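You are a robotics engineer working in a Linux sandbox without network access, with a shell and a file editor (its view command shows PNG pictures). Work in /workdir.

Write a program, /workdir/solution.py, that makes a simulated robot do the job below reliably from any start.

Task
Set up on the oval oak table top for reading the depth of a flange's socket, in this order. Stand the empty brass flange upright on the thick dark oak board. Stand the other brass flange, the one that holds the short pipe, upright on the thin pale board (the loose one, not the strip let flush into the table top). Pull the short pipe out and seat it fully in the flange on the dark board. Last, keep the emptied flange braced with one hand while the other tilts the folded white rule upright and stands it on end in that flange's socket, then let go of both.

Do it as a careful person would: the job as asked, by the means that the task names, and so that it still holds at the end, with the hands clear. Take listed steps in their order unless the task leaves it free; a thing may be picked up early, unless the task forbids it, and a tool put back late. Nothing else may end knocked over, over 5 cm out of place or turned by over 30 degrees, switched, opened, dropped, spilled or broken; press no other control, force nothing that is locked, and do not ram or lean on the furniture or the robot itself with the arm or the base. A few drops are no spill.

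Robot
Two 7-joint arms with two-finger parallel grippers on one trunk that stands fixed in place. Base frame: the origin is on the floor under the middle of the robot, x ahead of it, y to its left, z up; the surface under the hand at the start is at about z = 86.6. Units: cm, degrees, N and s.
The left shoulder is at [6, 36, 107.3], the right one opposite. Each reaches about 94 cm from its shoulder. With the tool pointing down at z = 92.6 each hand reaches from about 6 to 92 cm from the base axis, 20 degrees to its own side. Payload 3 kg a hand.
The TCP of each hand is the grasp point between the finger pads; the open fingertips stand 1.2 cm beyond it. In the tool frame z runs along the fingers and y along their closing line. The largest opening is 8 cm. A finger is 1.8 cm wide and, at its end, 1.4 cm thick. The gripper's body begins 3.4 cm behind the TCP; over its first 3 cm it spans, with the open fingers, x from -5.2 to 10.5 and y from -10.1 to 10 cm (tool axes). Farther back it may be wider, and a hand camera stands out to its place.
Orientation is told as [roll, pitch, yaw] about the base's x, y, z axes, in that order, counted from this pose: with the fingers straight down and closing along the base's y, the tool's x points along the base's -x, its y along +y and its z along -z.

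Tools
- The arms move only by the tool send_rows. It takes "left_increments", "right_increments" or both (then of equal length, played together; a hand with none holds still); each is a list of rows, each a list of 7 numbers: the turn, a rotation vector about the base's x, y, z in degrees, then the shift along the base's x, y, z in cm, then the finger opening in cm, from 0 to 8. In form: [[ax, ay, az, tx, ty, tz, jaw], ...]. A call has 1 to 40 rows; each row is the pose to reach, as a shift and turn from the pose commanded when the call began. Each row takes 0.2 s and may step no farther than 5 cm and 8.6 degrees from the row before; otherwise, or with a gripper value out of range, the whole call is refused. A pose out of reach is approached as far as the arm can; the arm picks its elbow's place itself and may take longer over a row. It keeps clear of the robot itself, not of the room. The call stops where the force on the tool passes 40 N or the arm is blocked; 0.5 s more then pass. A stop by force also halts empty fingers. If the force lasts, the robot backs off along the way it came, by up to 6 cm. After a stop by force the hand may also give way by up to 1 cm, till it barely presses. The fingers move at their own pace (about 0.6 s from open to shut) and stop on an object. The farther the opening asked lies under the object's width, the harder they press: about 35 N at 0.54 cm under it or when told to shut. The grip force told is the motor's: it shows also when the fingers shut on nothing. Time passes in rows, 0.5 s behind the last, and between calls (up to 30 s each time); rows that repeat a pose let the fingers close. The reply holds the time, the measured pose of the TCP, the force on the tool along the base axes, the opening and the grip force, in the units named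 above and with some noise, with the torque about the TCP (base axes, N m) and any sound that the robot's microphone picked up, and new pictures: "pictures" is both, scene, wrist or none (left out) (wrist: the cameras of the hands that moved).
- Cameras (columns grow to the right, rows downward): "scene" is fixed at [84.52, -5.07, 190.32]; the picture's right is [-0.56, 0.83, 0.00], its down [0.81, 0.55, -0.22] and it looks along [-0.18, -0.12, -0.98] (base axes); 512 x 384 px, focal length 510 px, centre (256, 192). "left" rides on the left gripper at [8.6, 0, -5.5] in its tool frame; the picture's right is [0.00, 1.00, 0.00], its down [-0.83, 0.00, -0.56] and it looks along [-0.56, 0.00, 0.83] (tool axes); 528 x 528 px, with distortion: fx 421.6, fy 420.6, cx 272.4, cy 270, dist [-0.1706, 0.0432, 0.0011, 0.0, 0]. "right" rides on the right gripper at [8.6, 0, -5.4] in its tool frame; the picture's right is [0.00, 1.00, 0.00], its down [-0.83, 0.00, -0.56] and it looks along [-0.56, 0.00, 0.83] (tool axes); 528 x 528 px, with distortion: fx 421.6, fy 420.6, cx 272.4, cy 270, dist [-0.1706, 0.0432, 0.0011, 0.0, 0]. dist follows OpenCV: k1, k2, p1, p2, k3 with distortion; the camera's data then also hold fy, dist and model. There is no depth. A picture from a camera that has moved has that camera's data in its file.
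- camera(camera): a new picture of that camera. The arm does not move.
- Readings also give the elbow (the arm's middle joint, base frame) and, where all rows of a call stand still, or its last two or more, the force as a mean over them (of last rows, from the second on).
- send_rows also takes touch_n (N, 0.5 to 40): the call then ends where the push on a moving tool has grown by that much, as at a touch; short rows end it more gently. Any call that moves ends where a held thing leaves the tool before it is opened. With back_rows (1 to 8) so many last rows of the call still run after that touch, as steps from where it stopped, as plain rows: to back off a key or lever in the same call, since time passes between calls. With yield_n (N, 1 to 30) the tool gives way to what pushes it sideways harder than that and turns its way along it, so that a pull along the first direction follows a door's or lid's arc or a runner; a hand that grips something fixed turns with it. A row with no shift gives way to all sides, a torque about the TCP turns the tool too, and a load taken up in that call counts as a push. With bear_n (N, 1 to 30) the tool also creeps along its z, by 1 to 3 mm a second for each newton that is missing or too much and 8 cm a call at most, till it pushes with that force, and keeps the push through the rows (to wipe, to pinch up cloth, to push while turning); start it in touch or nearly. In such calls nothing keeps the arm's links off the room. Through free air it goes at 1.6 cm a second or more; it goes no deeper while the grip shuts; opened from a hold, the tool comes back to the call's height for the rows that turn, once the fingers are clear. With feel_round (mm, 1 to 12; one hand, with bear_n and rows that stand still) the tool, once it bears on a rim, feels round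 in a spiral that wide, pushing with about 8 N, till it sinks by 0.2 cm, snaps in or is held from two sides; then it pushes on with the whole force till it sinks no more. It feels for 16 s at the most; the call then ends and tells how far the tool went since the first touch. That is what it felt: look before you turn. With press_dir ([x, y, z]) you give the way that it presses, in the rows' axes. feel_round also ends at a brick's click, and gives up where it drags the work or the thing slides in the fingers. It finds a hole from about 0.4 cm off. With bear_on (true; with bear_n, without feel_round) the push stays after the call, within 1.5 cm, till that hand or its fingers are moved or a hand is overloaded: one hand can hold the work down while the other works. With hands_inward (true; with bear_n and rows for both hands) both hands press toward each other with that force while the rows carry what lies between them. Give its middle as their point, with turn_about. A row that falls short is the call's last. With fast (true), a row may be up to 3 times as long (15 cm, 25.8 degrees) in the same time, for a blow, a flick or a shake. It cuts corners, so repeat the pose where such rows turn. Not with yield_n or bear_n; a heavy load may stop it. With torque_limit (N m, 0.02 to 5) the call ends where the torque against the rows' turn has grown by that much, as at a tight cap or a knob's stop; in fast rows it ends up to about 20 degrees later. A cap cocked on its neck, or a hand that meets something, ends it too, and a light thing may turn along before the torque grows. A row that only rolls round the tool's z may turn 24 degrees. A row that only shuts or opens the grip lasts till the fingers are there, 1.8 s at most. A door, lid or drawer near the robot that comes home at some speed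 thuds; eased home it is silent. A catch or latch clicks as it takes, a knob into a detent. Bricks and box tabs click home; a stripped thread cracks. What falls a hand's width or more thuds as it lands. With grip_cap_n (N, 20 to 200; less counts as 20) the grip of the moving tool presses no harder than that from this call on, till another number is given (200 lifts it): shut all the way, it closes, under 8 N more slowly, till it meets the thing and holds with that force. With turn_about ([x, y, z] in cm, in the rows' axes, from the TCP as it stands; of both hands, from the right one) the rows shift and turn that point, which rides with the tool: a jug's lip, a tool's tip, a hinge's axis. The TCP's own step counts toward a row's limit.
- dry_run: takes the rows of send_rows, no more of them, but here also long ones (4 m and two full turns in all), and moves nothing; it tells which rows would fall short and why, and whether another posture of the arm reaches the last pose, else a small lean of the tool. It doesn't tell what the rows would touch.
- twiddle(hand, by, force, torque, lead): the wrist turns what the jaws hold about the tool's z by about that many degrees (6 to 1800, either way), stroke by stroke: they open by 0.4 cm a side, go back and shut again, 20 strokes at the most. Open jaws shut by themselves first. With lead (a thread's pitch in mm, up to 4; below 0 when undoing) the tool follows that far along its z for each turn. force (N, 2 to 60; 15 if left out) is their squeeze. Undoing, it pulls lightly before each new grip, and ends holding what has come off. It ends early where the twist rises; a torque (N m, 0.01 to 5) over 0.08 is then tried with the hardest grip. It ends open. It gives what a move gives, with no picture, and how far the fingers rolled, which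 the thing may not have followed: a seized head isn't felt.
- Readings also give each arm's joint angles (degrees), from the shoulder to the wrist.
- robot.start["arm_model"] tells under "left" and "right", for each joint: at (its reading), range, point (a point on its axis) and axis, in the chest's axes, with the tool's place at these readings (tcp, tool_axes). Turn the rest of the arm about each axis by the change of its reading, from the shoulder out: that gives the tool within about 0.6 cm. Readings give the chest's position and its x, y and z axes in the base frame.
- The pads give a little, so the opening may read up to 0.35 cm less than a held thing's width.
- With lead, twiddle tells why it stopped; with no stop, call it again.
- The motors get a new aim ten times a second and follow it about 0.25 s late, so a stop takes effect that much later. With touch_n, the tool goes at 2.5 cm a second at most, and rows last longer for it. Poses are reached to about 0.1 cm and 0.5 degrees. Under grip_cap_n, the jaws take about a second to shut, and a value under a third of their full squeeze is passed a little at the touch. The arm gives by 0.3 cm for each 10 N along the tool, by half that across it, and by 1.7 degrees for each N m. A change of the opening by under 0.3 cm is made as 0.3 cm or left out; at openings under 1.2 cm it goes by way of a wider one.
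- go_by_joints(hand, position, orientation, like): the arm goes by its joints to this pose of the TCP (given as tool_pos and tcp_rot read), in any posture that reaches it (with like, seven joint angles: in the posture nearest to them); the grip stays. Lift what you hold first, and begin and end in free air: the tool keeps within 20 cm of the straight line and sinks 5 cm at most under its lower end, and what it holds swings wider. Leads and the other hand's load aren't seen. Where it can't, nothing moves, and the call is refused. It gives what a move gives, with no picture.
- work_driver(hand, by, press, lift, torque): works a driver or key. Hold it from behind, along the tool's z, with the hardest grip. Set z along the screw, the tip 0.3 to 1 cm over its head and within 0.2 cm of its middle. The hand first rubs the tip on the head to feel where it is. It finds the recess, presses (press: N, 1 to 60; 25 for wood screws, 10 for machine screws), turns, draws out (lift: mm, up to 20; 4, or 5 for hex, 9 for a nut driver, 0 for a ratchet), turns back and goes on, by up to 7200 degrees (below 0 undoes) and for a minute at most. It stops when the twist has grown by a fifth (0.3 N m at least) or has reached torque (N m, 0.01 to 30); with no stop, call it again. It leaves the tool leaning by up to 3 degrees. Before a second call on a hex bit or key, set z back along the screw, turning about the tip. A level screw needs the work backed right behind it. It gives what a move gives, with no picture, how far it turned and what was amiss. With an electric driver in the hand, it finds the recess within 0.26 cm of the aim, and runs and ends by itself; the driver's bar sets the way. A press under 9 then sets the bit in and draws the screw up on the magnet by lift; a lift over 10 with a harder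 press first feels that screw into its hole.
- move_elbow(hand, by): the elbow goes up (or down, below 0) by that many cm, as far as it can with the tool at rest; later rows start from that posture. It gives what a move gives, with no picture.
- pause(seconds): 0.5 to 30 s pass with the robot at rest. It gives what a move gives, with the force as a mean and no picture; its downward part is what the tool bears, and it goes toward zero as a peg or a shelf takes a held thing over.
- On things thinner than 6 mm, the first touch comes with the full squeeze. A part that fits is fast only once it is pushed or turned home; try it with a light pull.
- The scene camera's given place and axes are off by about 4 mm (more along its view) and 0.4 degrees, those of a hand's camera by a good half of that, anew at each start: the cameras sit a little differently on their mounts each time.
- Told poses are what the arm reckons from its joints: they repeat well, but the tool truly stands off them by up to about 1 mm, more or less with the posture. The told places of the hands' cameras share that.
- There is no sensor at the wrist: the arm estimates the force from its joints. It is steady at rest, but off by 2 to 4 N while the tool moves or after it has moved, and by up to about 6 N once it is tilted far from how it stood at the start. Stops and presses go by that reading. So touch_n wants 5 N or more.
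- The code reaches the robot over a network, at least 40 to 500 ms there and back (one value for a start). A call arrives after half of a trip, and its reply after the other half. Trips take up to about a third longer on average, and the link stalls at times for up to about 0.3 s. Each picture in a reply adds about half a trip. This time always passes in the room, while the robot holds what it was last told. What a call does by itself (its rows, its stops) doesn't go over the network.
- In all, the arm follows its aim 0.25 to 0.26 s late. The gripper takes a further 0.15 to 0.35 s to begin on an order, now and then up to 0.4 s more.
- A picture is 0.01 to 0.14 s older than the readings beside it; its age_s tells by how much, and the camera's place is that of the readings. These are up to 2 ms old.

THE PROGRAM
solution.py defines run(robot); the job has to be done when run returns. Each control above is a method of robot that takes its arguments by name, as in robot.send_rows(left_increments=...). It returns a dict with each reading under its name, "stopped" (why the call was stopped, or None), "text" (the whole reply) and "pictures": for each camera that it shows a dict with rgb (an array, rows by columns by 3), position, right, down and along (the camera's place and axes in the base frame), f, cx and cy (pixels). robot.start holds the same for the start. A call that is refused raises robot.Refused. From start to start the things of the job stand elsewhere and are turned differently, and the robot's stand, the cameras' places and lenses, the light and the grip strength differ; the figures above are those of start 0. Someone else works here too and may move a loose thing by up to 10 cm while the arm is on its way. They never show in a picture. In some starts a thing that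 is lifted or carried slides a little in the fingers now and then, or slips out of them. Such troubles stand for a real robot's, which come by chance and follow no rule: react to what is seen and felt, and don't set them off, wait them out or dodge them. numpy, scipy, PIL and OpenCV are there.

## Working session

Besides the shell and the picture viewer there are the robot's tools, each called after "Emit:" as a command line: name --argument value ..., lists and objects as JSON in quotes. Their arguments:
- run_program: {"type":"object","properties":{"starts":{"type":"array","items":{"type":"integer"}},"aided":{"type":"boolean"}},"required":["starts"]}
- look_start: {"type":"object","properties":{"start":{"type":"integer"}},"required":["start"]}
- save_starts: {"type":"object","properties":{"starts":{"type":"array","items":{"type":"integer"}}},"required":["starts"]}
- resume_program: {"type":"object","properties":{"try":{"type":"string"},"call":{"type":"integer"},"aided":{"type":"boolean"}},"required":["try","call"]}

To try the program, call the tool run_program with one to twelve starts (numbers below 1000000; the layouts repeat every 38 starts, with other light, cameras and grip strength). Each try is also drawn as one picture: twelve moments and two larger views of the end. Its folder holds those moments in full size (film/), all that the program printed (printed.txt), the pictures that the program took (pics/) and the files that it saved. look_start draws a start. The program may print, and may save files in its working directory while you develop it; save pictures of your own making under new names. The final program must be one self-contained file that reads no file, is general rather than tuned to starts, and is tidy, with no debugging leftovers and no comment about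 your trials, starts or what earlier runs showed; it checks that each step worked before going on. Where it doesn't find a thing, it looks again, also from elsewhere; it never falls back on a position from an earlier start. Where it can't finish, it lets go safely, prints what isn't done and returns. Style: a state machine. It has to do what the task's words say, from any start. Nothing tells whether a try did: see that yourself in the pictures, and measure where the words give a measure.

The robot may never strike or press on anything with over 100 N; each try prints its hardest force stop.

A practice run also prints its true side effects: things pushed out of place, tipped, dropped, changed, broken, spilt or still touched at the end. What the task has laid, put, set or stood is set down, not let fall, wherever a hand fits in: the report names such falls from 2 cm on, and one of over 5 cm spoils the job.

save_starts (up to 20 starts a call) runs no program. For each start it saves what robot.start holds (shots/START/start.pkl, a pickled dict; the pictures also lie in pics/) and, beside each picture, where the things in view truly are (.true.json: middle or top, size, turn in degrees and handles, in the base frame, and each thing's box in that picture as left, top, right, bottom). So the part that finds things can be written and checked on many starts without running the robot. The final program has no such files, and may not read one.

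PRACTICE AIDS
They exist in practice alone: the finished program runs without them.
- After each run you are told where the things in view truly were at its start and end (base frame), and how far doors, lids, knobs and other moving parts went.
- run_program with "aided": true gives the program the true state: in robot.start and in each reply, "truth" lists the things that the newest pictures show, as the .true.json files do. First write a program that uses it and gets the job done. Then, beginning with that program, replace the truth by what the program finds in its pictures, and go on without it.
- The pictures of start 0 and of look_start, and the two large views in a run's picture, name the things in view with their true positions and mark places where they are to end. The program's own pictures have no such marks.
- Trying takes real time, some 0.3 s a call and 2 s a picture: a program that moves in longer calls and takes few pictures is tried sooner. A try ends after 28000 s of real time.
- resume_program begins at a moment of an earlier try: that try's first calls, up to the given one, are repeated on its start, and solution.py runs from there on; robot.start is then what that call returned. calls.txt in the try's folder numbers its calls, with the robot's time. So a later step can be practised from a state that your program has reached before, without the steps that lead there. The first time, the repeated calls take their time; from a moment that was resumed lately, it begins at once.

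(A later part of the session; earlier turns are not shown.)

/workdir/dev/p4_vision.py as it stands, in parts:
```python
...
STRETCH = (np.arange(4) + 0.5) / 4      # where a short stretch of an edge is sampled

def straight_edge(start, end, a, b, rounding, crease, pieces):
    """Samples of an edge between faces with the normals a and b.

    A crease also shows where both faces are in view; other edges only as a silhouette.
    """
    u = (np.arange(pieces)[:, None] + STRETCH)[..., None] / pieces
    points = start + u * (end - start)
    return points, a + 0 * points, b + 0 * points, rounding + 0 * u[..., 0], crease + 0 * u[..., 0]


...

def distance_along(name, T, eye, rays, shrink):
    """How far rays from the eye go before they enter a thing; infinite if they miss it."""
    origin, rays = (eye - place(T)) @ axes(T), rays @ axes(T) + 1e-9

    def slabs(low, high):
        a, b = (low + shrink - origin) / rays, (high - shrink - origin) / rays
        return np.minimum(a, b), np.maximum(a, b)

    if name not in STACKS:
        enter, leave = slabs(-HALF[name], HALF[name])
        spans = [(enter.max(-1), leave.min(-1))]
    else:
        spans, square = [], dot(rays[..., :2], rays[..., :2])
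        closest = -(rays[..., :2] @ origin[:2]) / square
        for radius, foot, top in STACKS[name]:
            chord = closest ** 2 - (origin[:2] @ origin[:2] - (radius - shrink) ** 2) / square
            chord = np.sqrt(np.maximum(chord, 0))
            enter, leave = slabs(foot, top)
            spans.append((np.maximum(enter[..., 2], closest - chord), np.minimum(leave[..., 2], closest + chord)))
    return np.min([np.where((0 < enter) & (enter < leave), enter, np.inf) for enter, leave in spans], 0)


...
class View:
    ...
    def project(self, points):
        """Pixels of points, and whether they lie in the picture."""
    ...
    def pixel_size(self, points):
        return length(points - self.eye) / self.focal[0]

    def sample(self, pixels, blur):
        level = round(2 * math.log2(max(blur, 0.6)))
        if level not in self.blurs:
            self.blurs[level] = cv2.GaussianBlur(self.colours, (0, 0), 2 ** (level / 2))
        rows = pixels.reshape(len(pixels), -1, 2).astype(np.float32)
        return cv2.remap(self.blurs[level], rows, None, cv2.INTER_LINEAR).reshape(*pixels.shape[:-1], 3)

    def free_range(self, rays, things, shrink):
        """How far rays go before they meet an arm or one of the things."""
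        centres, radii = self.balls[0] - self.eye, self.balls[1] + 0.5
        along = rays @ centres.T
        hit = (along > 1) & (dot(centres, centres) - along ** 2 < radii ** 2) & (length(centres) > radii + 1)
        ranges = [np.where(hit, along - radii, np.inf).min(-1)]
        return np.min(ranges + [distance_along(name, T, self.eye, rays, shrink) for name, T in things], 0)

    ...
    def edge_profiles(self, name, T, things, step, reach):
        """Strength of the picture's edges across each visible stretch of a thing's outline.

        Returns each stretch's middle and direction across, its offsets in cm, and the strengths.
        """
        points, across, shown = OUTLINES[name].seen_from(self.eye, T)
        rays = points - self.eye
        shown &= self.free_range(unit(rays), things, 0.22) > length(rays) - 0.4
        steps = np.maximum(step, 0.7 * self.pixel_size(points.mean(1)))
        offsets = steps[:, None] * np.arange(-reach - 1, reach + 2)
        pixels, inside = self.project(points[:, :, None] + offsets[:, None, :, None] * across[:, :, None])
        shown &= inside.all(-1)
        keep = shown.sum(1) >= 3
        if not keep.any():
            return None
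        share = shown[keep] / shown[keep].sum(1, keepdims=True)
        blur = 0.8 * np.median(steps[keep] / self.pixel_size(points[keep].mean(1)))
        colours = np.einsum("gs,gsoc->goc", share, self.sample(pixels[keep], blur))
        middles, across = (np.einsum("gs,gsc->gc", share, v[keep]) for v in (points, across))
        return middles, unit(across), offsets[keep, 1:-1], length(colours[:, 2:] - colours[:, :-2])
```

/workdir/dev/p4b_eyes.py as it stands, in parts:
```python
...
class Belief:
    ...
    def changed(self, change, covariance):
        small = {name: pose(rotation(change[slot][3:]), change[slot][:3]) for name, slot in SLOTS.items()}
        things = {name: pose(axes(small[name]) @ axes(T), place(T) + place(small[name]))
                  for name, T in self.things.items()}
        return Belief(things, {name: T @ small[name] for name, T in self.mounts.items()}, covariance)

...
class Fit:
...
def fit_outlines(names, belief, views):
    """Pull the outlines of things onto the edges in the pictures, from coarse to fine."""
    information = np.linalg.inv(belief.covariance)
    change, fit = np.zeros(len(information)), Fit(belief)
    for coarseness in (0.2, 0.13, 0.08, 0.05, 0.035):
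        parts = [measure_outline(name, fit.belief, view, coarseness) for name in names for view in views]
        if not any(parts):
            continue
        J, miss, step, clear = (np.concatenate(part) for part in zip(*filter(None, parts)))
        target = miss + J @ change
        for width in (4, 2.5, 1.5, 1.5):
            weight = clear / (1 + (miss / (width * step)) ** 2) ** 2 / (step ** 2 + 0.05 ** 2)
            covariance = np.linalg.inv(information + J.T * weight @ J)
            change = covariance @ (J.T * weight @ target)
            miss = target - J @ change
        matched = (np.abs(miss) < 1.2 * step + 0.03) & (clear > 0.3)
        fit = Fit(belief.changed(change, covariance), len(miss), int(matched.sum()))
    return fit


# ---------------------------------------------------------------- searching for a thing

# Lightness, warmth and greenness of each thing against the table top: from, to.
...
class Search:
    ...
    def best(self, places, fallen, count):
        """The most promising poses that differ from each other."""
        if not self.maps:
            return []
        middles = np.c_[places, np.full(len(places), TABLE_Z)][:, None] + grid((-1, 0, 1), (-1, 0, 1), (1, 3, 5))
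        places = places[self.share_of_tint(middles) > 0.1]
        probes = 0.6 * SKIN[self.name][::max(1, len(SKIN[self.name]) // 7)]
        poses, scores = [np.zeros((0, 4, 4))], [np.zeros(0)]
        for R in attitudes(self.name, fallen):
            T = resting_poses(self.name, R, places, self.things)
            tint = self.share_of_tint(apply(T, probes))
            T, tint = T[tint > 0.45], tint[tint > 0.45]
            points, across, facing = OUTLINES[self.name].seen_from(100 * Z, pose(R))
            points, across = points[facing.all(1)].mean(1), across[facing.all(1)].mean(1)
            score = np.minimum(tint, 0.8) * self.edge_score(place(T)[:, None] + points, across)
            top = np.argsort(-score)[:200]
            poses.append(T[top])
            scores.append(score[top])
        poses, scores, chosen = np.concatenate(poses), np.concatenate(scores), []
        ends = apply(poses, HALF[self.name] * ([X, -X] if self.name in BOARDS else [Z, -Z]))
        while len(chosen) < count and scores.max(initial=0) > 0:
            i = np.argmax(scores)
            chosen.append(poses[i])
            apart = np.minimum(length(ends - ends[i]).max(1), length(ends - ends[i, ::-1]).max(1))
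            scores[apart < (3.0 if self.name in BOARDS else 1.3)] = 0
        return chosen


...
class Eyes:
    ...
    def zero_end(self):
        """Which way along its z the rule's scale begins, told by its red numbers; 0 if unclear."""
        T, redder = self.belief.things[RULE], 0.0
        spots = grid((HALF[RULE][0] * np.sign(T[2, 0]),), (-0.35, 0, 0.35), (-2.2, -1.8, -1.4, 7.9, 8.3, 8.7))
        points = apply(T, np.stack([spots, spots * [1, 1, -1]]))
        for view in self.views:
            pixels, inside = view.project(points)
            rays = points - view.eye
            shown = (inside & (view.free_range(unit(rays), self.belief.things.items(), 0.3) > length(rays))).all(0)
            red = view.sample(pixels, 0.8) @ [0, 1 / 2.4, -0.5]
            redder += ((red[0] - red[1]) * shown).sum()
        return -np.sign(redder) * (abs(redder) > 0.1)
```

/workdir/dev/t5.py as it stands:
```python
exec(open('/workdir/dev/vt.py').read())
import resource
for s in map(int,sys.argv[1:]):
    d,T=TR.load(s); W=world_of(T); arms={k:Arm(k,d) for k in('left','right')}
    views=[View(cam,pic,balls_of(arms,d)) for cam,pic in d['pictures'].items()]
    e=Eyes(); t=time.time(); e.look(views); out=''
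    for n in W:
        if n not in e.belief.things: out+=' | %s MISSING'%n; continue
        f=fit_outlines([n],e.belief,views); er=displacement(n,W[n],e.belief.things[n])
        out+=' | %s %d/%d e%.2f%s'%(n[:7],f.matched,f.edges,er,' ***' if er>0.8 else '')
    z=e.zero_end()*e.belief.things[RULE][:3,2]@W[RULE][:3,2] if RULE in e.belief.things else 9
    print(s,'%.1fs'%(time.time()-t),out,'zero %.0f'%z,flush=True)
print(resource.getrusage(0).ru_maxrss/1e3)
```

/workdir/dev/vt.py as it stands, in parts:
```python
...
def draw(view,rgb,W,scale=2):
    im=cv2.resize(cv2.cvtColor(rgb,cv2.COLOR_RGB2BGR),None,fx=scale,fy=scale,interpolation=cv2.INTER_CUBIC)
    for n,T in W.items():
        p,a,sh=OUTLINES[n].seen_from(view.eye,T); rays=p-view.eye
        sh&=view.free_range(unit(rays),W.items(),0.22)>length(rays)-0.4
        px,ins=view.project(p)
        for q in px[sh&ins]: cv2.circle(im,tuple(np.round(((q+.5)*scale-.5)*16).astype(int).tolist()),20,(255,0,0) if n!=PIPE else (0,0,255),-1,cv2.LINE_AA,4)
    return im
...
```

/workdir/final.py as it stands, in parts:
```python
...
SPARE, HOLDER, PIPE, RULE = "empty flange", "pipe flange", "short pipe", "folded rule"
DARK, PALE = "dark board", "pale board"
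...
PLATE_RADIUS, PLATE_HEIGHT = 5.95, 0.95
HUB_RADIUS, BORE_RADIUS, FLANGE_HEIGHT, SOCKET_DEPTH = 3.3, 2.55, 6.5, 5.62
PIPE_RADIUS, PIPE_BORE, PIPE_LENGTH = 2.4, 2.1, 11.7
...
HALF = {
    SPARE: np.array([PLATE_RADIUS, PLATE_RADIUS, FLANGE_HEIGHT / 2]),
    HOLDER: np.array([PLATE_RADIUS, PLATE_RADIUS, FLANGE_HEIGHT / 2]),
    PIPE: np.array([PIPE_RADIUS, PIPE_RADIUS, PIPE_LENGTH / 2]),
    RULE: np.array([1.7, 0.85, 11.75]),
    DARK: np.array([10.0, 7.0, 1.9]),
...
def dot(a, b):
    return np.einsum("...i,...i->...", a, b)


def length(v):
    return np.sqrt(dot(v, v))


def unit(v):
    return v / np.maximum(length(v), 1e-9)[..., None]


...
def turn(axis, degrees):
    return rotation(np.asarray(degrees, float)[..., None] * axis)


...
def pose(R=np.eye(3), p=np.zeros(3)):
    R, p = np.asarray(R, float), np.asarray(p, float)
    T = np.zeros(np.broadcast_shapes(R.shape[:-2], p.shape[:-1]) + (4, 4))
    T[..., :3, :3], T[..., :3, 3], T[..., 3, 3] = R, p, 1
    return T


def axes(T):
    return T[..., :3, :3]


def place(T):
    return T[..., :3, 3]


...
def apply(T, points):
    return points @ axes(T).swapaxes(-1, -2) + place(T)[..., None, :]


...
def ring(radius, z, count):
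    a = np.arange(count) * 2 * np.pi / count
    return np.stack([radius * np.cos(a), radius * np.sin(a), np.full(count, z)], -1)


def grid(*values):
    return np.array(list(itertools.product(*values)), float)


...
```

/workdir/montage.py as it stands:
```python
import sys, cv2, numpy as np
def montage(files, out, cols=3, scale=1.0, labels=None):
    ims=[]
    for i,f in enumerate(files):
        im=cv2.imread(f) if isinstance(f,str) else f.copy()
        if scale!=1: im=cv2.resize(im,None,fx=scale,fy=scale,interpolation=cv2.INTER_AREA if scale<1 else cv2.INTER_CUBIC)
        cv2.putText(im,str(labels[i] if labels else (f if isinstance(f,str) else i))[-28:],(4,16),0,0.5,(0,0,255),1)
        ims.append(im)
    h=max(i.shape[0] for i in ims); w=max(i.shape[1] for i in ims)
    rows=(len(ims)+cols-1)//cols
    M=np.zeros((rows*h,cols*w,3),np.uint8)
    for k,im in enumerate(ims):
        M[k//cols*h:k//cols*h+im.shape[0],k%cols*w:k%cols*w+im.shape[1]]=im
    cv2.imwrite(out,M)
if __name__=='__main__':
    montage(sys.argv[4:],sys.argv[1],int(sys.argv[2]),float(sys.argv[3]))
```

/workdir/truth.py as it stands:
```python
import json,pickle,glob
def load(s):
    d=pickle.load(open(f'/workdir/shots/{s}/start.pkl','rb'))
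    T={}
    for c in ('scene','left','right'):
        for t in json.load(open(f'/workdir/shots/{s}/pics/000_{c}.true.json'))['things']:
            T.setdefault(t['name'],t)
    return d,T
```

```bash
cd /workdir; python3 - <<'E'
s=open('dev/p4_vision.py').read()
a=s.index('def straight_edge'); b=s.index('def distance_along')
s=s[:a]+'''def straight_edge(start, end, a, b, pieces, rounding=0.0, crease=True):
    """Samples of an edge between faces with the normals a and b.

    A crease also shows where both faces are in view; other edges only as a silhouette.
    """
    u = (np.arange(pieces)[:, None] + STRETCH)[..., None] / pieces
    return start + u * (end - start), a, b, rounding, crease, np.inf


def round_edge(radius, z, outward, upward, pieces, rounding, crease=False, narrow=np.inf):
    """Samples of a rim; a narrow end face next to it blurs it in coarse pictures."""
    radial = turn(Z, (np.arange(pieces)[:, None] + STRETCH) * 360 / pieces) @ X
    points = (radius - outward * rounding) * radial + (z - upward * rounding) * Z
    return points, outward * radial, upward * Z, rounding, crease, narrow


def flanks(radius, foot, top, pieces):
    """The sides of a cylinder, as four edges along its axis that are rounded by its radius."""
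    return [straight_edge(foot * Z, top * Z, a, np.cross(Z, a), pieces, radius, False) for a in (X, Y, -X, -Y)]


def box_edges(half, piece, fewest):
    edges = []
    for along, a, b in ((X, Y, Z), (Y, Z, X), (Z, X, Y)):
        reach = along * half * 0.94
        for i, j in grid((-1, 1), (-1, 1)):
            middle = (i * a + j * b) * half
            pieces = max(fewest, round(2 * length(reach) / piece))
            edges.append(straight_edge(middle - reach, middle + reach, i * a, j * b, pieces))
    return edges


class Outline:
    """All edges of a thing in its own frame, as stretches by samples."""

    def __init__(self, edges):
        def gather(field, *shape):
            return np.concatenate([np.broadcast_to(edge[field], edge[0].shape[:2] + shape) for edge in edges])

        self.points, self.a, self.b = (gather(field, 3) for field in (0, 1, 2))
        self.rounding, self.crease, self.narrow = (gather(field) for field in (3, 4, 5))
        self.tangent = np.cross(self.a, self.b)

    def seen_from(self, eye, T, step):
        """Points on the edges, directions across them, and whether they show at this step size."""
        ray = (eye - place(T)) @ axes(T) - self.points
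        end_on = np.abs(dot(unit(ray), self.tangent)) > 0.88
        ray -= dot(ray, self.tangent)[..., None] * self.tangent
        sine = np.minimum(self.rounding / (length(ray) + 1e-6), 0.9)[..., None]
        ray = unit(ray)
        across = np.cross(self.tangent, ray)
        a, b, middle = dot(ray, self.a), dot(ray, self.b), unit(self.a + self.b)
        grazing = sine * ray + np.sqrt(1 - sine ** 2) * np.sign(dot(across, middle))[..., None] * across
        silhouette = a * b < 0
        points = self.points + self.rounding[..., None] * np.where(silhouette[..., None], grazing, middle)
        shown = (silhouette | (self.crease & (a > 0) & (b > 0))) & ((b < 0) | (self.narrow > 12 * step))
        return apply(T, points), across @ axes(T).T, shown & ~end_on


FLANGE_OUTLINE = Outline(
    [round_edge(PLATE_RADIUS, -FLANGE_HEIGHT / 2, 1, -1, 14, 0.12),
     round_edge(PLATE_RADIUS - 0.03, PLATE_HEIGHT - FLANGE_HEIGHT / 2, 1, 1, 14, 0.45),
     round_edge(HUB_RADIUS, FLANGE_HEIGHT / 2, 1, 1, 10, 0.3, narrow=HUB_RADIUS - BORE_RADIUS),
     round_edge(BORE_RADIUS, FLANGE_HEIGHT / 2, -1, 1, 10, 0.12, crease=True)]
    + flanks(HUB_RADIUS - 0.02, -1.2, FLANGE_HEIGHT / 2 - 0.4, 2))
PIPE_OUTLINE = Outline(
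    [round_edge(PIPE_RADIUS, end * PIPE_LENGTH / 2, 1, end, 8, 0.03, narrow=0.2) for end in (-1, 1)]
    + [round_edge(PIPE_BORE, end * PIPE_LENGTH / 2, -1, end, 8, 0.03, crease=True) for end in (-1, 1)]
    + flanks(PIPE_RADIUS, -PIPE_LENGTH / 2, PIPE_LENGTH / 2, 5))
OUTLINES = {SPARE: FLANGE_OUTLINE, HOLDER: FLANGE_OUTLINE, PIPE: PIPE_OUTLINE,
            RULE: Outline(box_edges(HALF[RULE], 3.2, 2)),
            DARK: Outline(box_edges(HALF[DARK], 3.5, 1)),
            PALE: Outline(box_edges(HALF[PALE], 3.0, 1))}


'''+s[b:]
s=s.replace('''        points, across, shown = OUTLINES[name].seen_from(self.eye, T)
''','''        points, across, shown = OUTLINES[name].seen_from(self.eye, T, max(step, 0.7 * self.pixel_size(place(T))))
''')
s+='''
    def pipe_mouth(self, T, things):
        """How many spots in the pipe's near opening are in view, and how many of them are dark."""
        end = np.sign((self.eye - place(T)) @ T[:3, 2])
        points = apply(T, ring(0.6 * PIPE_BORE, end * PIPE_LENGTH / 2, 6))
        pixels, shown = self.project(points)
        rays = points - self.eye
        shown &= self.free_range(unit(rays), things, 0.22) > length(rays) - 0.8
        shown &= -end * unit(rays) @ T[:3, 2] > 0.35
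        lightness, warmth, _ = self.sample(pixels[None], 0.7)[0].T
        return np.array([shown.sum(), (shown & (lightness < 4.8) & (warmth < 0.6)).sum()])
'''
open('dev/p4_vision.py','w').write(s)
s=open('dev/p4b_eyes.py').read()
s=s.replace('''        fit = Fit(belief.changed(change, covariance), len(miss), int(matched.sum()))
    return fit
''','''        fit = Fit(belief.changed(change, covariance), len(miss), int(matched.sum()))
    for view in views if PIPE in names else ():
        spots, dark = view.pipe_mouth(fit.belief.things[PIPE], fit.belief.things.items())
        fit = Fit(fit.belief, fit.edges + spots, fit.matched + dark)
    return fit
''')
s=s.replace("seen_from(100 * Z, pose(R))","seen_from(100 * Z, pose(R), 0.2)")
s=s.replace('''            red = view.sample(pixels, 0.8) @ [0, 1 / 2.4, -0.5]
''','''            red = view.sample(pixels, 0.8) @ [0, 1 / 2.4, -0.5]
''')
s=s.replace("return -np.sign(redder) * (abs(redder) > 0.1)","return -np.sign(redder) * (abs(redder) > 0.05)")
open('dev/p4b_eyes.py','w').write(s)
s=open('dev/vt.py').read()
s=s.replace("seen_from(view.eye,T)","seen_from(view.eye,T,0)")
open('dev/vt.py','w').write(s)
E
export OMP_NUM_THREADS=1 OPENBLAS_NUM_THREADS=1; (python3 dev/t5.py $(seq 0 19) > /tmp/o1 2>&1 &  python3 dev/t5.py $(seq 20 39) > /tmp/o2 2>&1; wait); cat /tmp/o1 /tmp/o2
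```

```text
0 11.4s  | empty f 41/49 e0.10 | pipe fl 38/53 e0.09 | short p 26/29 e0.11 | dark bo 53/57 e0.15 | pale bo 43/49 e0.17 | folded  38/52 e0.15 zero -1
1 9.6s  | empty f 47/59 e0.13 | pipe fl 38/46 e0.15 | short p 29/31 e0.16 | dark bo 47/52 e0.16 | pale bo 52/53 e0.14 | folded  35/48 e0.19 zero -1
2 11.0s  | empty f 33/39 e0.24 | pipe fl 25/35 e0.46 | short p 13/14 e0.36 | dark bo 41/42 e0.20 | pale bo 40/43 e0.35 | folded  29/39 e0.42 zero -1
3 12.4s  | empty f 49/57 e0.10 | pipe fl 27/35 e0.06 | short p 28/29 e0.13 | dark bo 46/51 e0.16 | pale bo 60/63 e0.13 | folded  41/58 e0.21 zero -1
4 9.3s  | empty f 42/53 e0.38 | pipe fl 38/50 e0.27 | short p 32/34 e0.33 | dark bo 44/48 e0.55 | pale bo 55/57 e0.35 | folded  56/68 e0.42 zero -1
5 9.9s  | empty f 36/43 e0.47 | pipe fl 29/39 e0.48 | short p 22/23 e0.40 | dark bo 52/52 e0.39 | pale bo 50/50 e0.44 | folded  32/39 e0.53 zero -1
6 11.7s  | empty f 47/56 e0.28 | pipe fl 34/44 e0.30 | short p 25/29 e0.35 | dark bo 56/56 e0.48 | pale bo 51/52 e0.29 | folded  38/45 e0.25 zero -1
7 9.7s  | empty f 35/47 e0.42 | pipe fl 34/42 e0.65 | short p 30/32 e0.60 | dark bo 44/48 e0.56 | pale bo 46/47 e0.56 | folded  42/60 e0.63 zero -1
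8 9.7s  | empty f 51/61 e0.21 | pipe fl 32/41 e0.27 | short p 31/32 e0.29 | dark bo 55/55 e0.35 | pale bo 53/55 e0.17 | folded  36/58 e0.12 zero 1
9 8.7s  | empty f 29/38 e0.15 | pipe fl 28/40 e0.19 | short p 22/25 e0.27 | dark bo 49/50 e0.29 | pale bo 42/43 e0.19 | folded  22/36 e8.10 *** zero 1
10 9.6s  | empty f 37/49 e0.28 | pipe fl 39/48 e0.23 | short p 19/20 e0.25 | dark bo 57/57 e0.25 | pale bo 37/51 e0.33 | folded  52/58 e0.42 zero -1
11 9.0s  | empty f 58/66 e0.19 | pipe fl 34/43 e0.33 | short p 32/34 e0.28 | dark bo 46/51 e0.38 | pale bo 52/57 e0.21 | folded  38/52 e0.08 zero -1
12 9.5s  | empty f 38/47 e0.03 | pipe fl 32/40 e0.09 | short p 19/21 e0.06 | dark bo 55/57 e0.22 | pale bo 48/48 e0.14 | folded  38/54 e0.23 zero -1
13 9.0s  | empty f 36/47 e0.44 | pipe fl 34/44 e0.26 | short p 33/35 e0.32 | dark bo 46/49 e0.47 | pale bo 51/57 e0.24 | folded  30/54 e0.35 zero -1
14 9.2s  | empty f 33/44 e0.65 | pipe fl 14/32 e1.57 *** | short p 16/21 e1.28 *** | dark bo 44/52 e0.76 | pale bo 42/47 e0.91 *** | folded  46/56 e0.58 zero -1
15 10.0s  | empty f 55/65 e0.30 | pipe fl 32/43 e0.43 | short p 29/32 e0.45 | dark bo 56/56 e0.26 | pale bo 61/65 e0.19 | folded  50/69 e0.31 zero -1
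16 8.6s  | empty f 44/49 e0.19 | pipe fl 31/41 e0.31 | short p 17/18 e0.29 | dark bo 48/52 e0.41 | pale bo 39/48 e0.21 | folded  33/49 e0.10 zero -1
17 9.4s  | empty f 45/50 e0.14 | pipe fl 32/39 e0.15 | short p 17/18 e0.16 | dark bo 49/50 e0.19 | pale bo 46/51 e0.27 | folded  38/54 e0.19 zero -1
18 9.4s  | empty f 36/43 e0.62 | pipe fl 16/26 e0.54 | short p 15/16 e0.57 | dark bo 45/51 e0.77 | pale bo 48/48 e0.50 | folded  44/56 e0.56 zero 0
19 13.5s  | empty f 62/73 e0.12 | pipe fl 35/43 e0.14 | short p 32/34 e0.21 | dark bo 52/58 e0.32 | pale bo 53/55 e0.09 | folded  44/63 e0.27 zero -1
182.812
20 9.9s  | empty f 33/39 e0.21 | pipe fl 29/34 e0.24 | short p 17/18 e0.24 | dark bo 55/57 e0.46 | pale bo 25/31 e0.26 | folded  36/58 e0.42 zero 0
21 11.1s  | empty f 39/51 e0.30 | pipe fl 33/40 e0.20 | short p 24/27 e0.24 | dark bo 36/45 e0.42 | pale bo 44/45 e0.25 | folded  52/60 e0.35 zero -1
22 9.6s  | empty f 51/62 e0.64 | pipe fl 37/54 e0.67 | short p 30/32 e0.61 | dark bo 53/58 e0.79 | pale bo 58/61 e0.57 | folded  37/63 e0.88 *** zero 0
23 13.4s  | empty f 43/53 e0.12 | pipe fl 43/51 e0.14 | short p 25/28 e0.18 | dark bo 51/52 e0.08 | pale bo 53/57 e0.09 | folded  44/54 e0.16 zero 0
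24 12.8s  | empty f 54/61 e0.20 | pipe fl 33/40 e0.15 | short p 32/34 e0.21 | dark bo 48/52 e0.21 | pale bo 46/50 e0.08 | folded  47/57 e0.12 zero -1
25 8.8s  | empty f 32/45 e0.32 | pipe fl 30/41 e0.19 | short p 24/25 e0.29 | dark bo 45/54 e0.31 | pale bo 39/42 e0.22 | folded  37/56 e0.34 zero 0
26 11.1s  | empty f 44/52 e0.23 | pipe fl 28/41 e0.41 | short p 26/28 e0.42 | dark bo 56/57 e0.26 | pale bo 44/47 e0.33 | folded  43/58 e0.33 zero -1
27 9.3s  | empty f 54/62 e0.58 | pipe fl 34/42 e0.57 | short p 32/34 e0.55 | dark bo 56/57 e0.69 | pale bo 63/65 e0.57 | folded  41/56 e0.53 zero -1
28 9.9s  | empty f 38/50 e0.44 | pipe fl 27/32 e0.46 | short p 14/14 e0.53 | dark bo 52/54 e0.55 | pale bo 39/47 e0.36 | folded  48/60 e0.17 zero -1
29 12.9s  | empty f 29/35 e0.42 | pipe fl 32/40 e0.49 | short p 13/17 e0.47 | dark bo 54/58 e0.33 | pale bo 31/36 e0.46 | folded  30/39 e0.43 zero 1
30 12.3s  | empty f 58/66 e0.15 | pipe fl 31/42 e0.06 | short p 33/34 e0.10 | dark bo 52/52 e0.28 | pale bo 38/40 e0.21 | folded  42/54 e0.30 zero -1
31 9.3s  | empty f 26/35 e0.19 | pipe fl 32/39 e0.28 | short p 14/16 e0.34 | dark bo 52/57 e0.39 | pale bo 36/43 e0.24 | folded  35/50 e0.20 zero -1
32 12.0s  | empty f 40/48 e0.34 | pipe fl 32/41 e0.26 | short p 14/14 e0.33 | dark bo 46/47 e0.50 | pale bo 47/58 e0.39 | folded  42/56 e0.38 zero -1
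33 8.9s  | empty f 39/49 e0.11 | pipe fl 29/40 e0.13 | short p 29/32 e0.20 | dark bo 51/54 e0.17 | pale bo 52/54 e0.21 | folded  42/50 e0.26 zero -1
34 13.6s  | empty f 57/66 e0.07 | pipe fl 37/42 e0.16 | short p 33/34 e0.19 | dark bo 50/50 e0.26 | pale bo 47/55 e0.04 | folded  53/67 e0.20 zero -1
35 13.0s  | empty f 37/48 e0.50 | pipe fl 31/39 e0.76 | short p 16/16 e0.64 | dark bo 52/52 e0.63 | pale bo 49/64 e0.43 | folded  46/62 e0.40 zero -1
36 8.3s  | empty f 30/38 e0.10 | pipe fl 23/30 e0.27 | short p 14/14 e0.17 | dark bo 42/47 e0.32 | pale bo 54/56 e0.12 | folded  35/54 e0.06 zero -1
37 9.9s  | empty f 51/69 e0.10 | pipe fl 36/45 e0.24 | short p 33/34 e0.21 | dark bo 46/49 e0.20 | pale bo 50/65 e0.08 | folded  50/75 e0.08 zero -1
38 11.2s  | empty f 46/53 e0.11 | pipe fl 23/36 e0.32 | short p 14/14 e0.18 | dark bo 51/57 e0.16 | pale bo 53/63 e0.18 | folded  43/60 e0.19 zero -1
39 8.5s  | empty f 45/49 e0.50 | pipe fl 32/41 e0.45 | short p 22/24 e0.48 | dark bo 39/39 e0.65 | pale bo 35/44 e0.47 | folded  39/56 e0.56 zero -1
177.268
```

```bash
cd /workdir && ls && wc -l dev/p*.py && cat build.sh && cat dev/p1_geo.py dev/p2_arm.py
```

```text
build.sh
dev
final.py
montage.py
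pics
runs
shots
solution.py
start0
truth.py
view
  234 dev/p1_geo.py
  132 dev/p2_arm.py
  273 dev/p3_plan.py
  196 dev/p4_vision.py
  355 dev/p4b_eyes.py
   94 dev/p5_body.py
  379 dev/p6_job.py
 1663 total
#!/bin/bash
cd /workdir/dev; cat p1_geo.py p2_arm.py p3_plan.py p4_vision.py p4b_eyes.py p5_body.py p6_job.py > ../final.py
if [ "$1" = dev ]; then cat ../final.py tail_dev.py > ../solution.py; else cp ../final.py ../solution.py; fi
python3 -c "import ast;ast.parse(open('/workdir/solution.py').read())"; wc -l ../final.py
"""Set up two brass flanges, a short pipe and a folded rule for reading a socket's depth.

A state machine drives the job. Things are found by fitting their edges in the pictures,
and every move is planned on a model of the arms before it is sent. Units: cm, degrees, N.
"""
import itertools
import math
from dataclasses import dataclass

import cv2
import numpy as np

# ---------------------------------------------------------------- the things of the job

SPARE, HOLDER, PIPE, RULE = "empty flange", "pipe flange", "short pipe", "folded rule"
DARK, PALE = "dark board", "pale board"
FLANGES, BOARDS = (SPARE, HOLDER), (DARK, PALE)

TABLE_Z = 90.4
PLATE_RADIUS, PLATE_HEIGHT = 5.95, 0.95
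HUB_RADIUS, BORE_RADIUS, FLANGE_HEIGHT, SOCKET_DEPTH = 3.3, 2.55, 6.5, 5.62
PIPE_RADIUS, PIPE_BORE, PIPE_LENGTH = 2.4, 2.1, 11.7

# Half sizes. A thing's frame lies at its middle, with z up when it stands as the job wants it.
HALF = {
    SPARE: np.array([PLATE_RADIUS, PLATE_RADIUS, FLANGE_HEIGHT / 2]),
    HOLDER: np.array([PLATE_RADIUS, PLATE_RADIUS, FLANGE_HEIGHT / 2]),
    PIPE: np.array([PIPE_RADIUS, PIPE_RADIUS, PIPE_LENGTH / 2]),
    RULE: np.array([1.7, 0.85, 11.75]),
    DARK: np.array([10.0, 7.0, 1.9]),
    PALE: np.array([8.0, 5.0, 0.6]),
}

# Round things as stacked cylinders: (radius, foot, top).
FLANGE_STACK = [(PLATE_RADIUS, -FLANGE_HEIGHT / 2, PLATE_HEIGHT - FLANGE_HEIGHT / 2),
                (HUB_RADIUS, -FLANGE_HEIGHT / 2, FLANGE_HEIGHT / 2)]
STACKS = {SPARE: FLANGE_STACK, HOLDER: FLANGE_STACK,
          PIPE: [(PIPE_RADIUS, -PIPE_LENGTH / 2, PIPE_LENGTH / 2)]}

# The steps in their order: what goes on or into what.
STEPS = [(SPARE, DARK), (HOLDER, PALE), (PIPE, SPARE), (RULE, HOLDER)]


# ---------------------------------------------------------------- geometry
# Poses are 4 x 4 matrices; all helpers also take stacks of them.

X, Y, Z = np.eye(3)
FINGERS_DOWN = np.diag([-1.0, 1.0, -1.0])


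def dot(a, b):
    return np.einsum("...i,...i->...", a, b)


def length(v):
    return np.sqrt(dot(v, v))


def unit(v):
    return v / np.maximum(length(v), 1e-9)[..., None]


def rotation(vector):
    """Matrix of a rotation vector in degrees."""
    v = np.radians(np.asarray(vector, float))
    angle = length(v)[..., None, None]
    k = np.cross(np.eye(3), unit(v)[..., None, :])
    return np.eye(3) + np.sin(angle) * k + (1 - np.cos(angle)) * (k @ k)


def turn(axis, degrees):
    return rotation(np.asarray(degrees, float)[..., None] * axis)


def rotation_vector(R):
    v = np.stack([R[..., 2, 1] - R[..., 1, 2], R[..., 0, 2] - R[..., 2, 0],
                  R[..., 1, 0] - R[..., 0, 1]], -1)
    angle = np.arctan2(length(v), np.trace(R, axis1=-2, axis2=-1) - 1)
    return unit(v) * np.degrees(angle)[..., None]


def pose(R=np.eye(3), p=np.zeros(3)):
    R, p = np.asarray(R, float), np.asarray(p, float)
    T = np.zeros(np.broadcast_shapes(R.shape[:-2], p.shape[:-1]) + (4, 4))
    T[..., :3, :3], T[..., :3, 3], T[..., 3, 3] = R, p, 1
    return T


def axes(T):
    return T[..., :3, :3]


def place(T):
    return T[..., :3, 3]


def inverse(T):
    R = axes(T).swapaxes(-1, -2)
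    return pose(R, -np.einsum("...ij,...j->...i", R, place(T)))


def apply(T, points):
    return points @ axes(T).swapaxes(-1, -2) + place(T)[..., None, :]


def shifted(T, by):
    return pose(axes(T), place(T) + by)


def difference(A, B):
    """Rotation vector and shift that lead from pose A to pose B, in base axes."""
    return rotation_vector(axes(B) @ axes(A).swapaxes(-1, -2)), place(B) - place(A)


def tilt_of(T):
    return np.degrees(np.arccos(np.clip(T[..., 2, 2], -1, 1)))


def turn_between(a, b):
    """The shortest turn from one direction to another."""
    normal = np.cross(a, b)
    return turn(unit(normal + 1e-7 * X), np.degrees(np.arctan2(length(normal), dot(a, b))))


def upright(T):
    return turn_between(T[:3, 2], Z) @ axes(T)


def leg(A, B, step, angle_step, eased=False):
    """Poses from A (left out) to B on a straight way, along a new axis before the matrices."""
    spin, shift = difference(A, B)
    steps = max(length(shift).max() / step, length(spin).max() / angle_step)
    count = max(1, math.ceil(steps * (1.3 if eased else 1)))
    u = np.arange(1, count + 1) / count
    if eased:
        u = u - 0.3 * np.sin(2 * np.pi * u) / (2 * np.pi)
    u = u[:, None]
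    return pose(rotation(u * spin[..., None, :]) @ axes(A)[..., None, :, :],
                place(A)[..., None, :] + u * shift[..., None, :])


def legs(keys, step=3.0, angle_step=12.0):
    """A path through key poses, and for each of its poses the number of its leg."""
    parts = [leg(a, b, step, angle_step) for a, b in zip(keys, keys[1:])]
    numbers = np.concatenate([np.full(part.shape[-3], i) for i, part in enumerate(parts)])
    return np.concatenate(parts, -3), numbers


def tool_axes(heading, tilt, camera_up):
    """Fingers leaning by tilt from straight down toward heading, closing level."""
    return (turn(Z, heading) @ turn(Y, -np.asarray(tilt, float)) @ FINGERS_DOWN
            @ turn(Z, 180.0 * np.asarray(camera_up)))


def from_told(position, angles):
    roll, pitch, yaw = angles
    return pose(turn(Z, yaw) @ turn(Y, pitch) @ turn(X, roll) @ FINGERS_DOWN, position)


def to_told(T):
    R = axes(T) @ FINGERS_DOWN
    angles = [math.atan2(R[2, 1], R[2, 2]), math.asin(np.clip(-R[2, 0], -1, 1)),
              math.atan2(R[1, 0], R[0, 0])]
    return place(T).tolist(), np.degrees(angles).tolist()


def ring(radius, z, count):
    a = np.arange(count) * 2 * np.pi / count
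    return np.stack([radius * np.cos(a), radius * np.sin(a), np.full(count, z)], -1)


def grid(*values):
    return np.array(list(itertools.product(*values)), float)


def distance_to(name, T, points):
    """Signed distance from points to a thing that stands at T."""
    local = (points - place(T)) @ axes(T)
    if name not in STACKS:
        d = np.abs(local) - HALF[name]
        return length(np.maximum(d, 0)) + np.minimum(d.max(-1), 0)
    radial = np.hypot(local[..., 0], local[..., 1])
    best = np.inf
    for radius, foot, top in STACKS[name]:
        dr, dz = radial - radius, np.abs(local[..., 2] - (foot + top) / 2) - (top - foot) / 2
        d = np.hypot(np.maximum(dr, 0), np.maximum(dz, 0)) + np.minimum(np.maximum(dr, dz), 0)
        best = np.minimum(best, d)
    return best


def skin(name):
    """Points over a thing's surface, in its own frame."""
    half = HALF[name]
    if name not in STACKS:
        return grid(*[np.linspace(-h, h, max(2, round(h * 0.8))) for h in half])
    points = [np.array([[0, 0, -half[2]], [0, 0, half[2]]])]
    for radius, foot, top in STACKS[name]:
        for z in np.linspace(foot, top, max(2, round((top - foot) / 3))):
            points.append(ring(radius, z, round(radius * 2.7)))
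    return np.concatenate(points)


SKIN = {name: skin(name) for name in HALF}


def likest(name, T, like):
    """The same pose of a thing, with its frame as near to another as the thing's symmetry allows."""
    if name in STACKS:
        flip = -1 if name == PIPE and T[:3, 2] @ like[:3, 2] < 0 else 1
        return pose(turn_between(like[:3, 2], flip * T[:3, 2]) @ axes(like), place(T))
    frames = axes(T) * np.array([(1, 1, 1), (1, -1, -1), (-1, 1, -1), (-1, -1, 1)])[:, None]
    return pose(frames[np.argmax((frames * axes(like)).sum((1, 2)))], place(T))


def displacement(name, A, B):
    """How far any part of a thing moves between two poses."""
    return length(apply(likest(name, B, A), SKIN[name]) - apply(A, SKIN[name])).max()


def seat(name, base, base_pose):
    """Pose of a thing that stands on a board or on the floor of a flange's socket."""
    level = HALF[base][2] - (SOCKET_DEPTH if base in STACKS else 0)
    return base_pose @ pose(p=(level + HALF[name][2]) * Z)


def foot_of(name, T):
    """Middle of a thing's lower end."""
    return place(T) - HALF[name][2] * T[:3, 2] * np.sign(T[2, 2])


def in_socket(name, T, flange_pose):
    """Whether a thing's lower end lies inside a flange's socket."""
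    x, y, z = apply(inverse(flange_pose), foot_of(name, T)[None])[0]
    return math.hypot(x, y) < BORE_RADIUS and abs(z) < FLANGE_HEIGHT / 2 and abs(T[2, 2]) > 0.7


# ---------------------------------------------------------------- model of an arm

# The right hand as balls (x, y, z, radius) in its tool frame; the left one is its mirror image.
HAND_BALLS = np.array(
    [(0, y, z, 1.85) for y in np.linspace(-8.4, 8.4, 9) for z in (-5.25, -7.4, -9.5)]
    + [(x, y, -3.9, 0.5) for x in (-0.95, 0.95) for y in (-9, -1.5, 0, 1.5, 9)]
    + [(-4, y, z, 1.6) for y in (-0.6, 0.6) for z in (-5.6, -7)]
    + [(4.5, 0, -8.7, 0.9), (6.5, 0, -7.9, 0.9), (9.4, 0, -6.5, 2.05)]
    + [(-1.2, -6.5, -13, 2.5), (1.2, -6.5, -13, 2.5), (0, 7.5, -11.5, 1.6)]
    + [(0, 0, -13.6, 5.0), (0, 0, -17.5, 4.7), (0, 0, -21.5, 4.8), (0, 0, -25, 5.0)])
# A finger as balls (x, y beyond the pad's face, z, radius).
FINGER_BALLS = np.array([(-0.3, 0.7, 0.55, 0.75), (0.3, 0.7, 0.55, 0.75),
                         (0, 1.2, -1.2, 1.0), (0, 1.7, -2.8, 1.15)])
# The forearm as balls (back from the wrist, to the side of its bracket, radius).
FOREARM_BALLS = np.array([(0, -0.5, 5.5), (0, 4, 5.4), (0, 8, 5.4), (7, 9, 4.0), (13, 8, 3.8),
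                          (19, 4.5, 5.5), (25, 0, 6.0), (31, 0, 6.2)])
FINGERS = slice(0, 2 * len(FINGER_BALLS))
LEVER = 20.0          # weighs a turn against a shift in the inverse kinematics
STRAIGHT_ELBOW = 30.0
ARM_LENGTH, WRIST_BACK, WRIST_ASIDE = 71.9, 20.7, 8.8


class Arm:
    """Kinematics and bulk of one arm, for whole stacks of postures at once."""

    def __init__(self, side, start):
        model = start["arm_model"][side]
        chest = np.array(start["chest position"])
        self.side = side
        self.mirror = 1.0 if side == "right" else -1.0
        self.at = np.array(model["at"])
        self.low, self.high = np.array(model["range"]).T
        self.low[3] = STRAIGHT_ELBOW
        self.points = np.array(model["point"]) + chest
        self.axes = unit(np.array(model["axis"]))
        self.crosses = np.cross(np.eye(3), self.axes[:, None, :])
        u, _, v = np.linalg.svd(np.array(model["tool_axes"]).T)
        self.tool = pose(u @ v, np.array(model["tcp"]) + chest)
        self.shoulder = self.points[0]

    def chain(self, q):
        """Tool poses, and a point and the direction of each joint's axis."""
        angle = np.radians(q - self.at)[..., None, None]
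        turns = (np.eye(3) + np.sin(angle) * self.crosses
                 + (1 - np.cos(angle)) * (self.crosses @ self.crosses))
        R, t = np.broadcast_to(np.eye(3), q.shape[:-1] + (3, 3)), 0.0
        points, directions = [], []
        for j in range(7):
            points.append(R @ self.points[j] + t)
            directions.append(R @ self.axes[j])
            R = R @ turns[..., j, :, :]
            t = points[-1] - R @ self.points[j]
        return pose(R, t) @ self.tool, np.stack(points, -2), np.stack(directions, -2)

    def nudge(self, q, goal):
        """One least-motion step toward a tool pose, as the arm's own control makes it."""
        tool, points, directions = self.chain(q)
        spin, shift = difference(tool, goal)
        error = np.concatenate([shift, LEVER * np.radians(spin)], -1)
        J = np.concatenate([np.cross(directions, place(tool)[..., None, :] - points),
                            LEVER * directions], -1)
        step = J @ np.linalg.solve(J.swapaxes(-1, -2) @ J + np.eye(6), error[..., None])
        step = np.degrees(step[..., 0])
        step *= np.minimum(1, 25 / np.maximum(np.abs(step).max(-1, keepdims=True), 1e-9))
        return q + step, length(error)

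    def solve(self, goals):
        """Different postures that reach the goals, and for each the index of its goal."""
        seeds = np.array([(-0.4 * swivel, 25, swivel, 85, roll, 40, 0)
                          for swivel in (-50, 0, 50) for roll in (-110, 0, 110)], float)
        index = np.repeat(np.arange(len(goals)), len(seeds))
        q = np.tile(seeds, (len(goals), 1))
        q[:, 0] += self.mirror * self.heading_to(place(goals[index]))
        for _ in range(30):
            q, error = self.nudge(q, goals[index])
            q[:, :6] = np.clip(q[:, :6], self.low[:6] + 3, self.high[:6] - 3)
        q[:, 6] = (q[:, 6] - self.low[6]) % 360 + self.low[6]
        good = (error < 0.05) & np.isfinite(self.strain(q))
        q, index = q[good], index[good]
        _, first = np.unique(np.c_[index, np.round(q[:, [2, 4]] / 25)], axis=0, return_index=True)
        return q[first], index[first]

    def track(self, q, path):
        """Postures along tool paths, and the worst strain on each (infinite if it falls short)."""
        postures, worst = [], self.strain(q)
        for k in range(path.shape[-3]):
            before = q
            for _ in range(2):
                q, error = self.nudge(q, path[..., k, :, :])
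            lost = (error > 1.2) | (np.abs(q - before).max(-1) > 28)
            worst = np.where(lost, np.inf, np.maximum(worst, self.strain(q)))
            postures.append(q)
        return np.stack(postures, -2), worst

    def strain(self, q):
        """Cost of a posture: high near a joint's limit or with the elbow swung far round."""
        margin = np.minimum(q - self.low, self.high - q)
        cost = 6 * (np.clip(1 - margin / 22, 0, 1) ** 2).sum(-1) + 0.6 * (q[..., 2] / 60) ** 2
        return np.where(margin.min(-1) < 2, np.inf, cost)

    def stretch(self, tool):
        """A quick cost for tool poses near the end of the arm's reach; infinite beyond it."""
        d = self.shoulder - place(tool) + WRIST_BACK * tool[..., :3, 2]
        along = np.einsum("...i,...i->...", d, tool[..., :3, 2])
        across = np.sqrt(np.maximum(length(d) ** 2 - along ** 2, 0)) - WRIST_ASIDE
        spare = ARM_LENGTH - np.hypot(along, across)
        return np.where(spare < 0.05, np.inf, 3 * np.clip(1 - spare / 2.5, 0, 1) ** 2)

    def heading_to(self, point):
        d = point - self.shoulder
        return np.degrees(np.arctan2(d[..., 1], d[..., 0]))

    def hand_balls(self, jaw):
        """Fingers first, then the rest of the hand, in the tool frame."""
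        finger = FINGER_BALLS + [0, jaw / 2, 0, 0]
        return np.concatenate([finger, finger * [1, -1, 1, 1], HAND_BALLS * [1, self.mirror, 1, 1]])

    def balls(self, q, jaw):
        """Centres and radii of the balls that fill the whole arm."""
        tool, points, directions = self.chain(q)
        hand = self.hand_balls(jaw)
        upper, elbow, wrist = points[..., 2:3, :], points[..., 3:4, :], points[..., 4:5, :]
        back, aside, radii = FOREARM_BALLS.T
        forearm = wrist + self.mirror * (aside[:, None] * directions[..., 5:6, :]
                                         - back[:, None] * directions[..., 4:5, :])
        hinge = 4.5 * directions[..., 3:4, :]
        rest = [elbow + hinge, elbow - hinge, upper, (2 * upper + self.shoulder) / 3,
                (upper + 2 * self.shoulder) / 3]
        return (np.concatenate([apply(tool, hand[:, :3]), forearm] + rest, -2),
                np.concatenate([hand[:, 3], radii, np.full(len(rest), 7.0)]))
```

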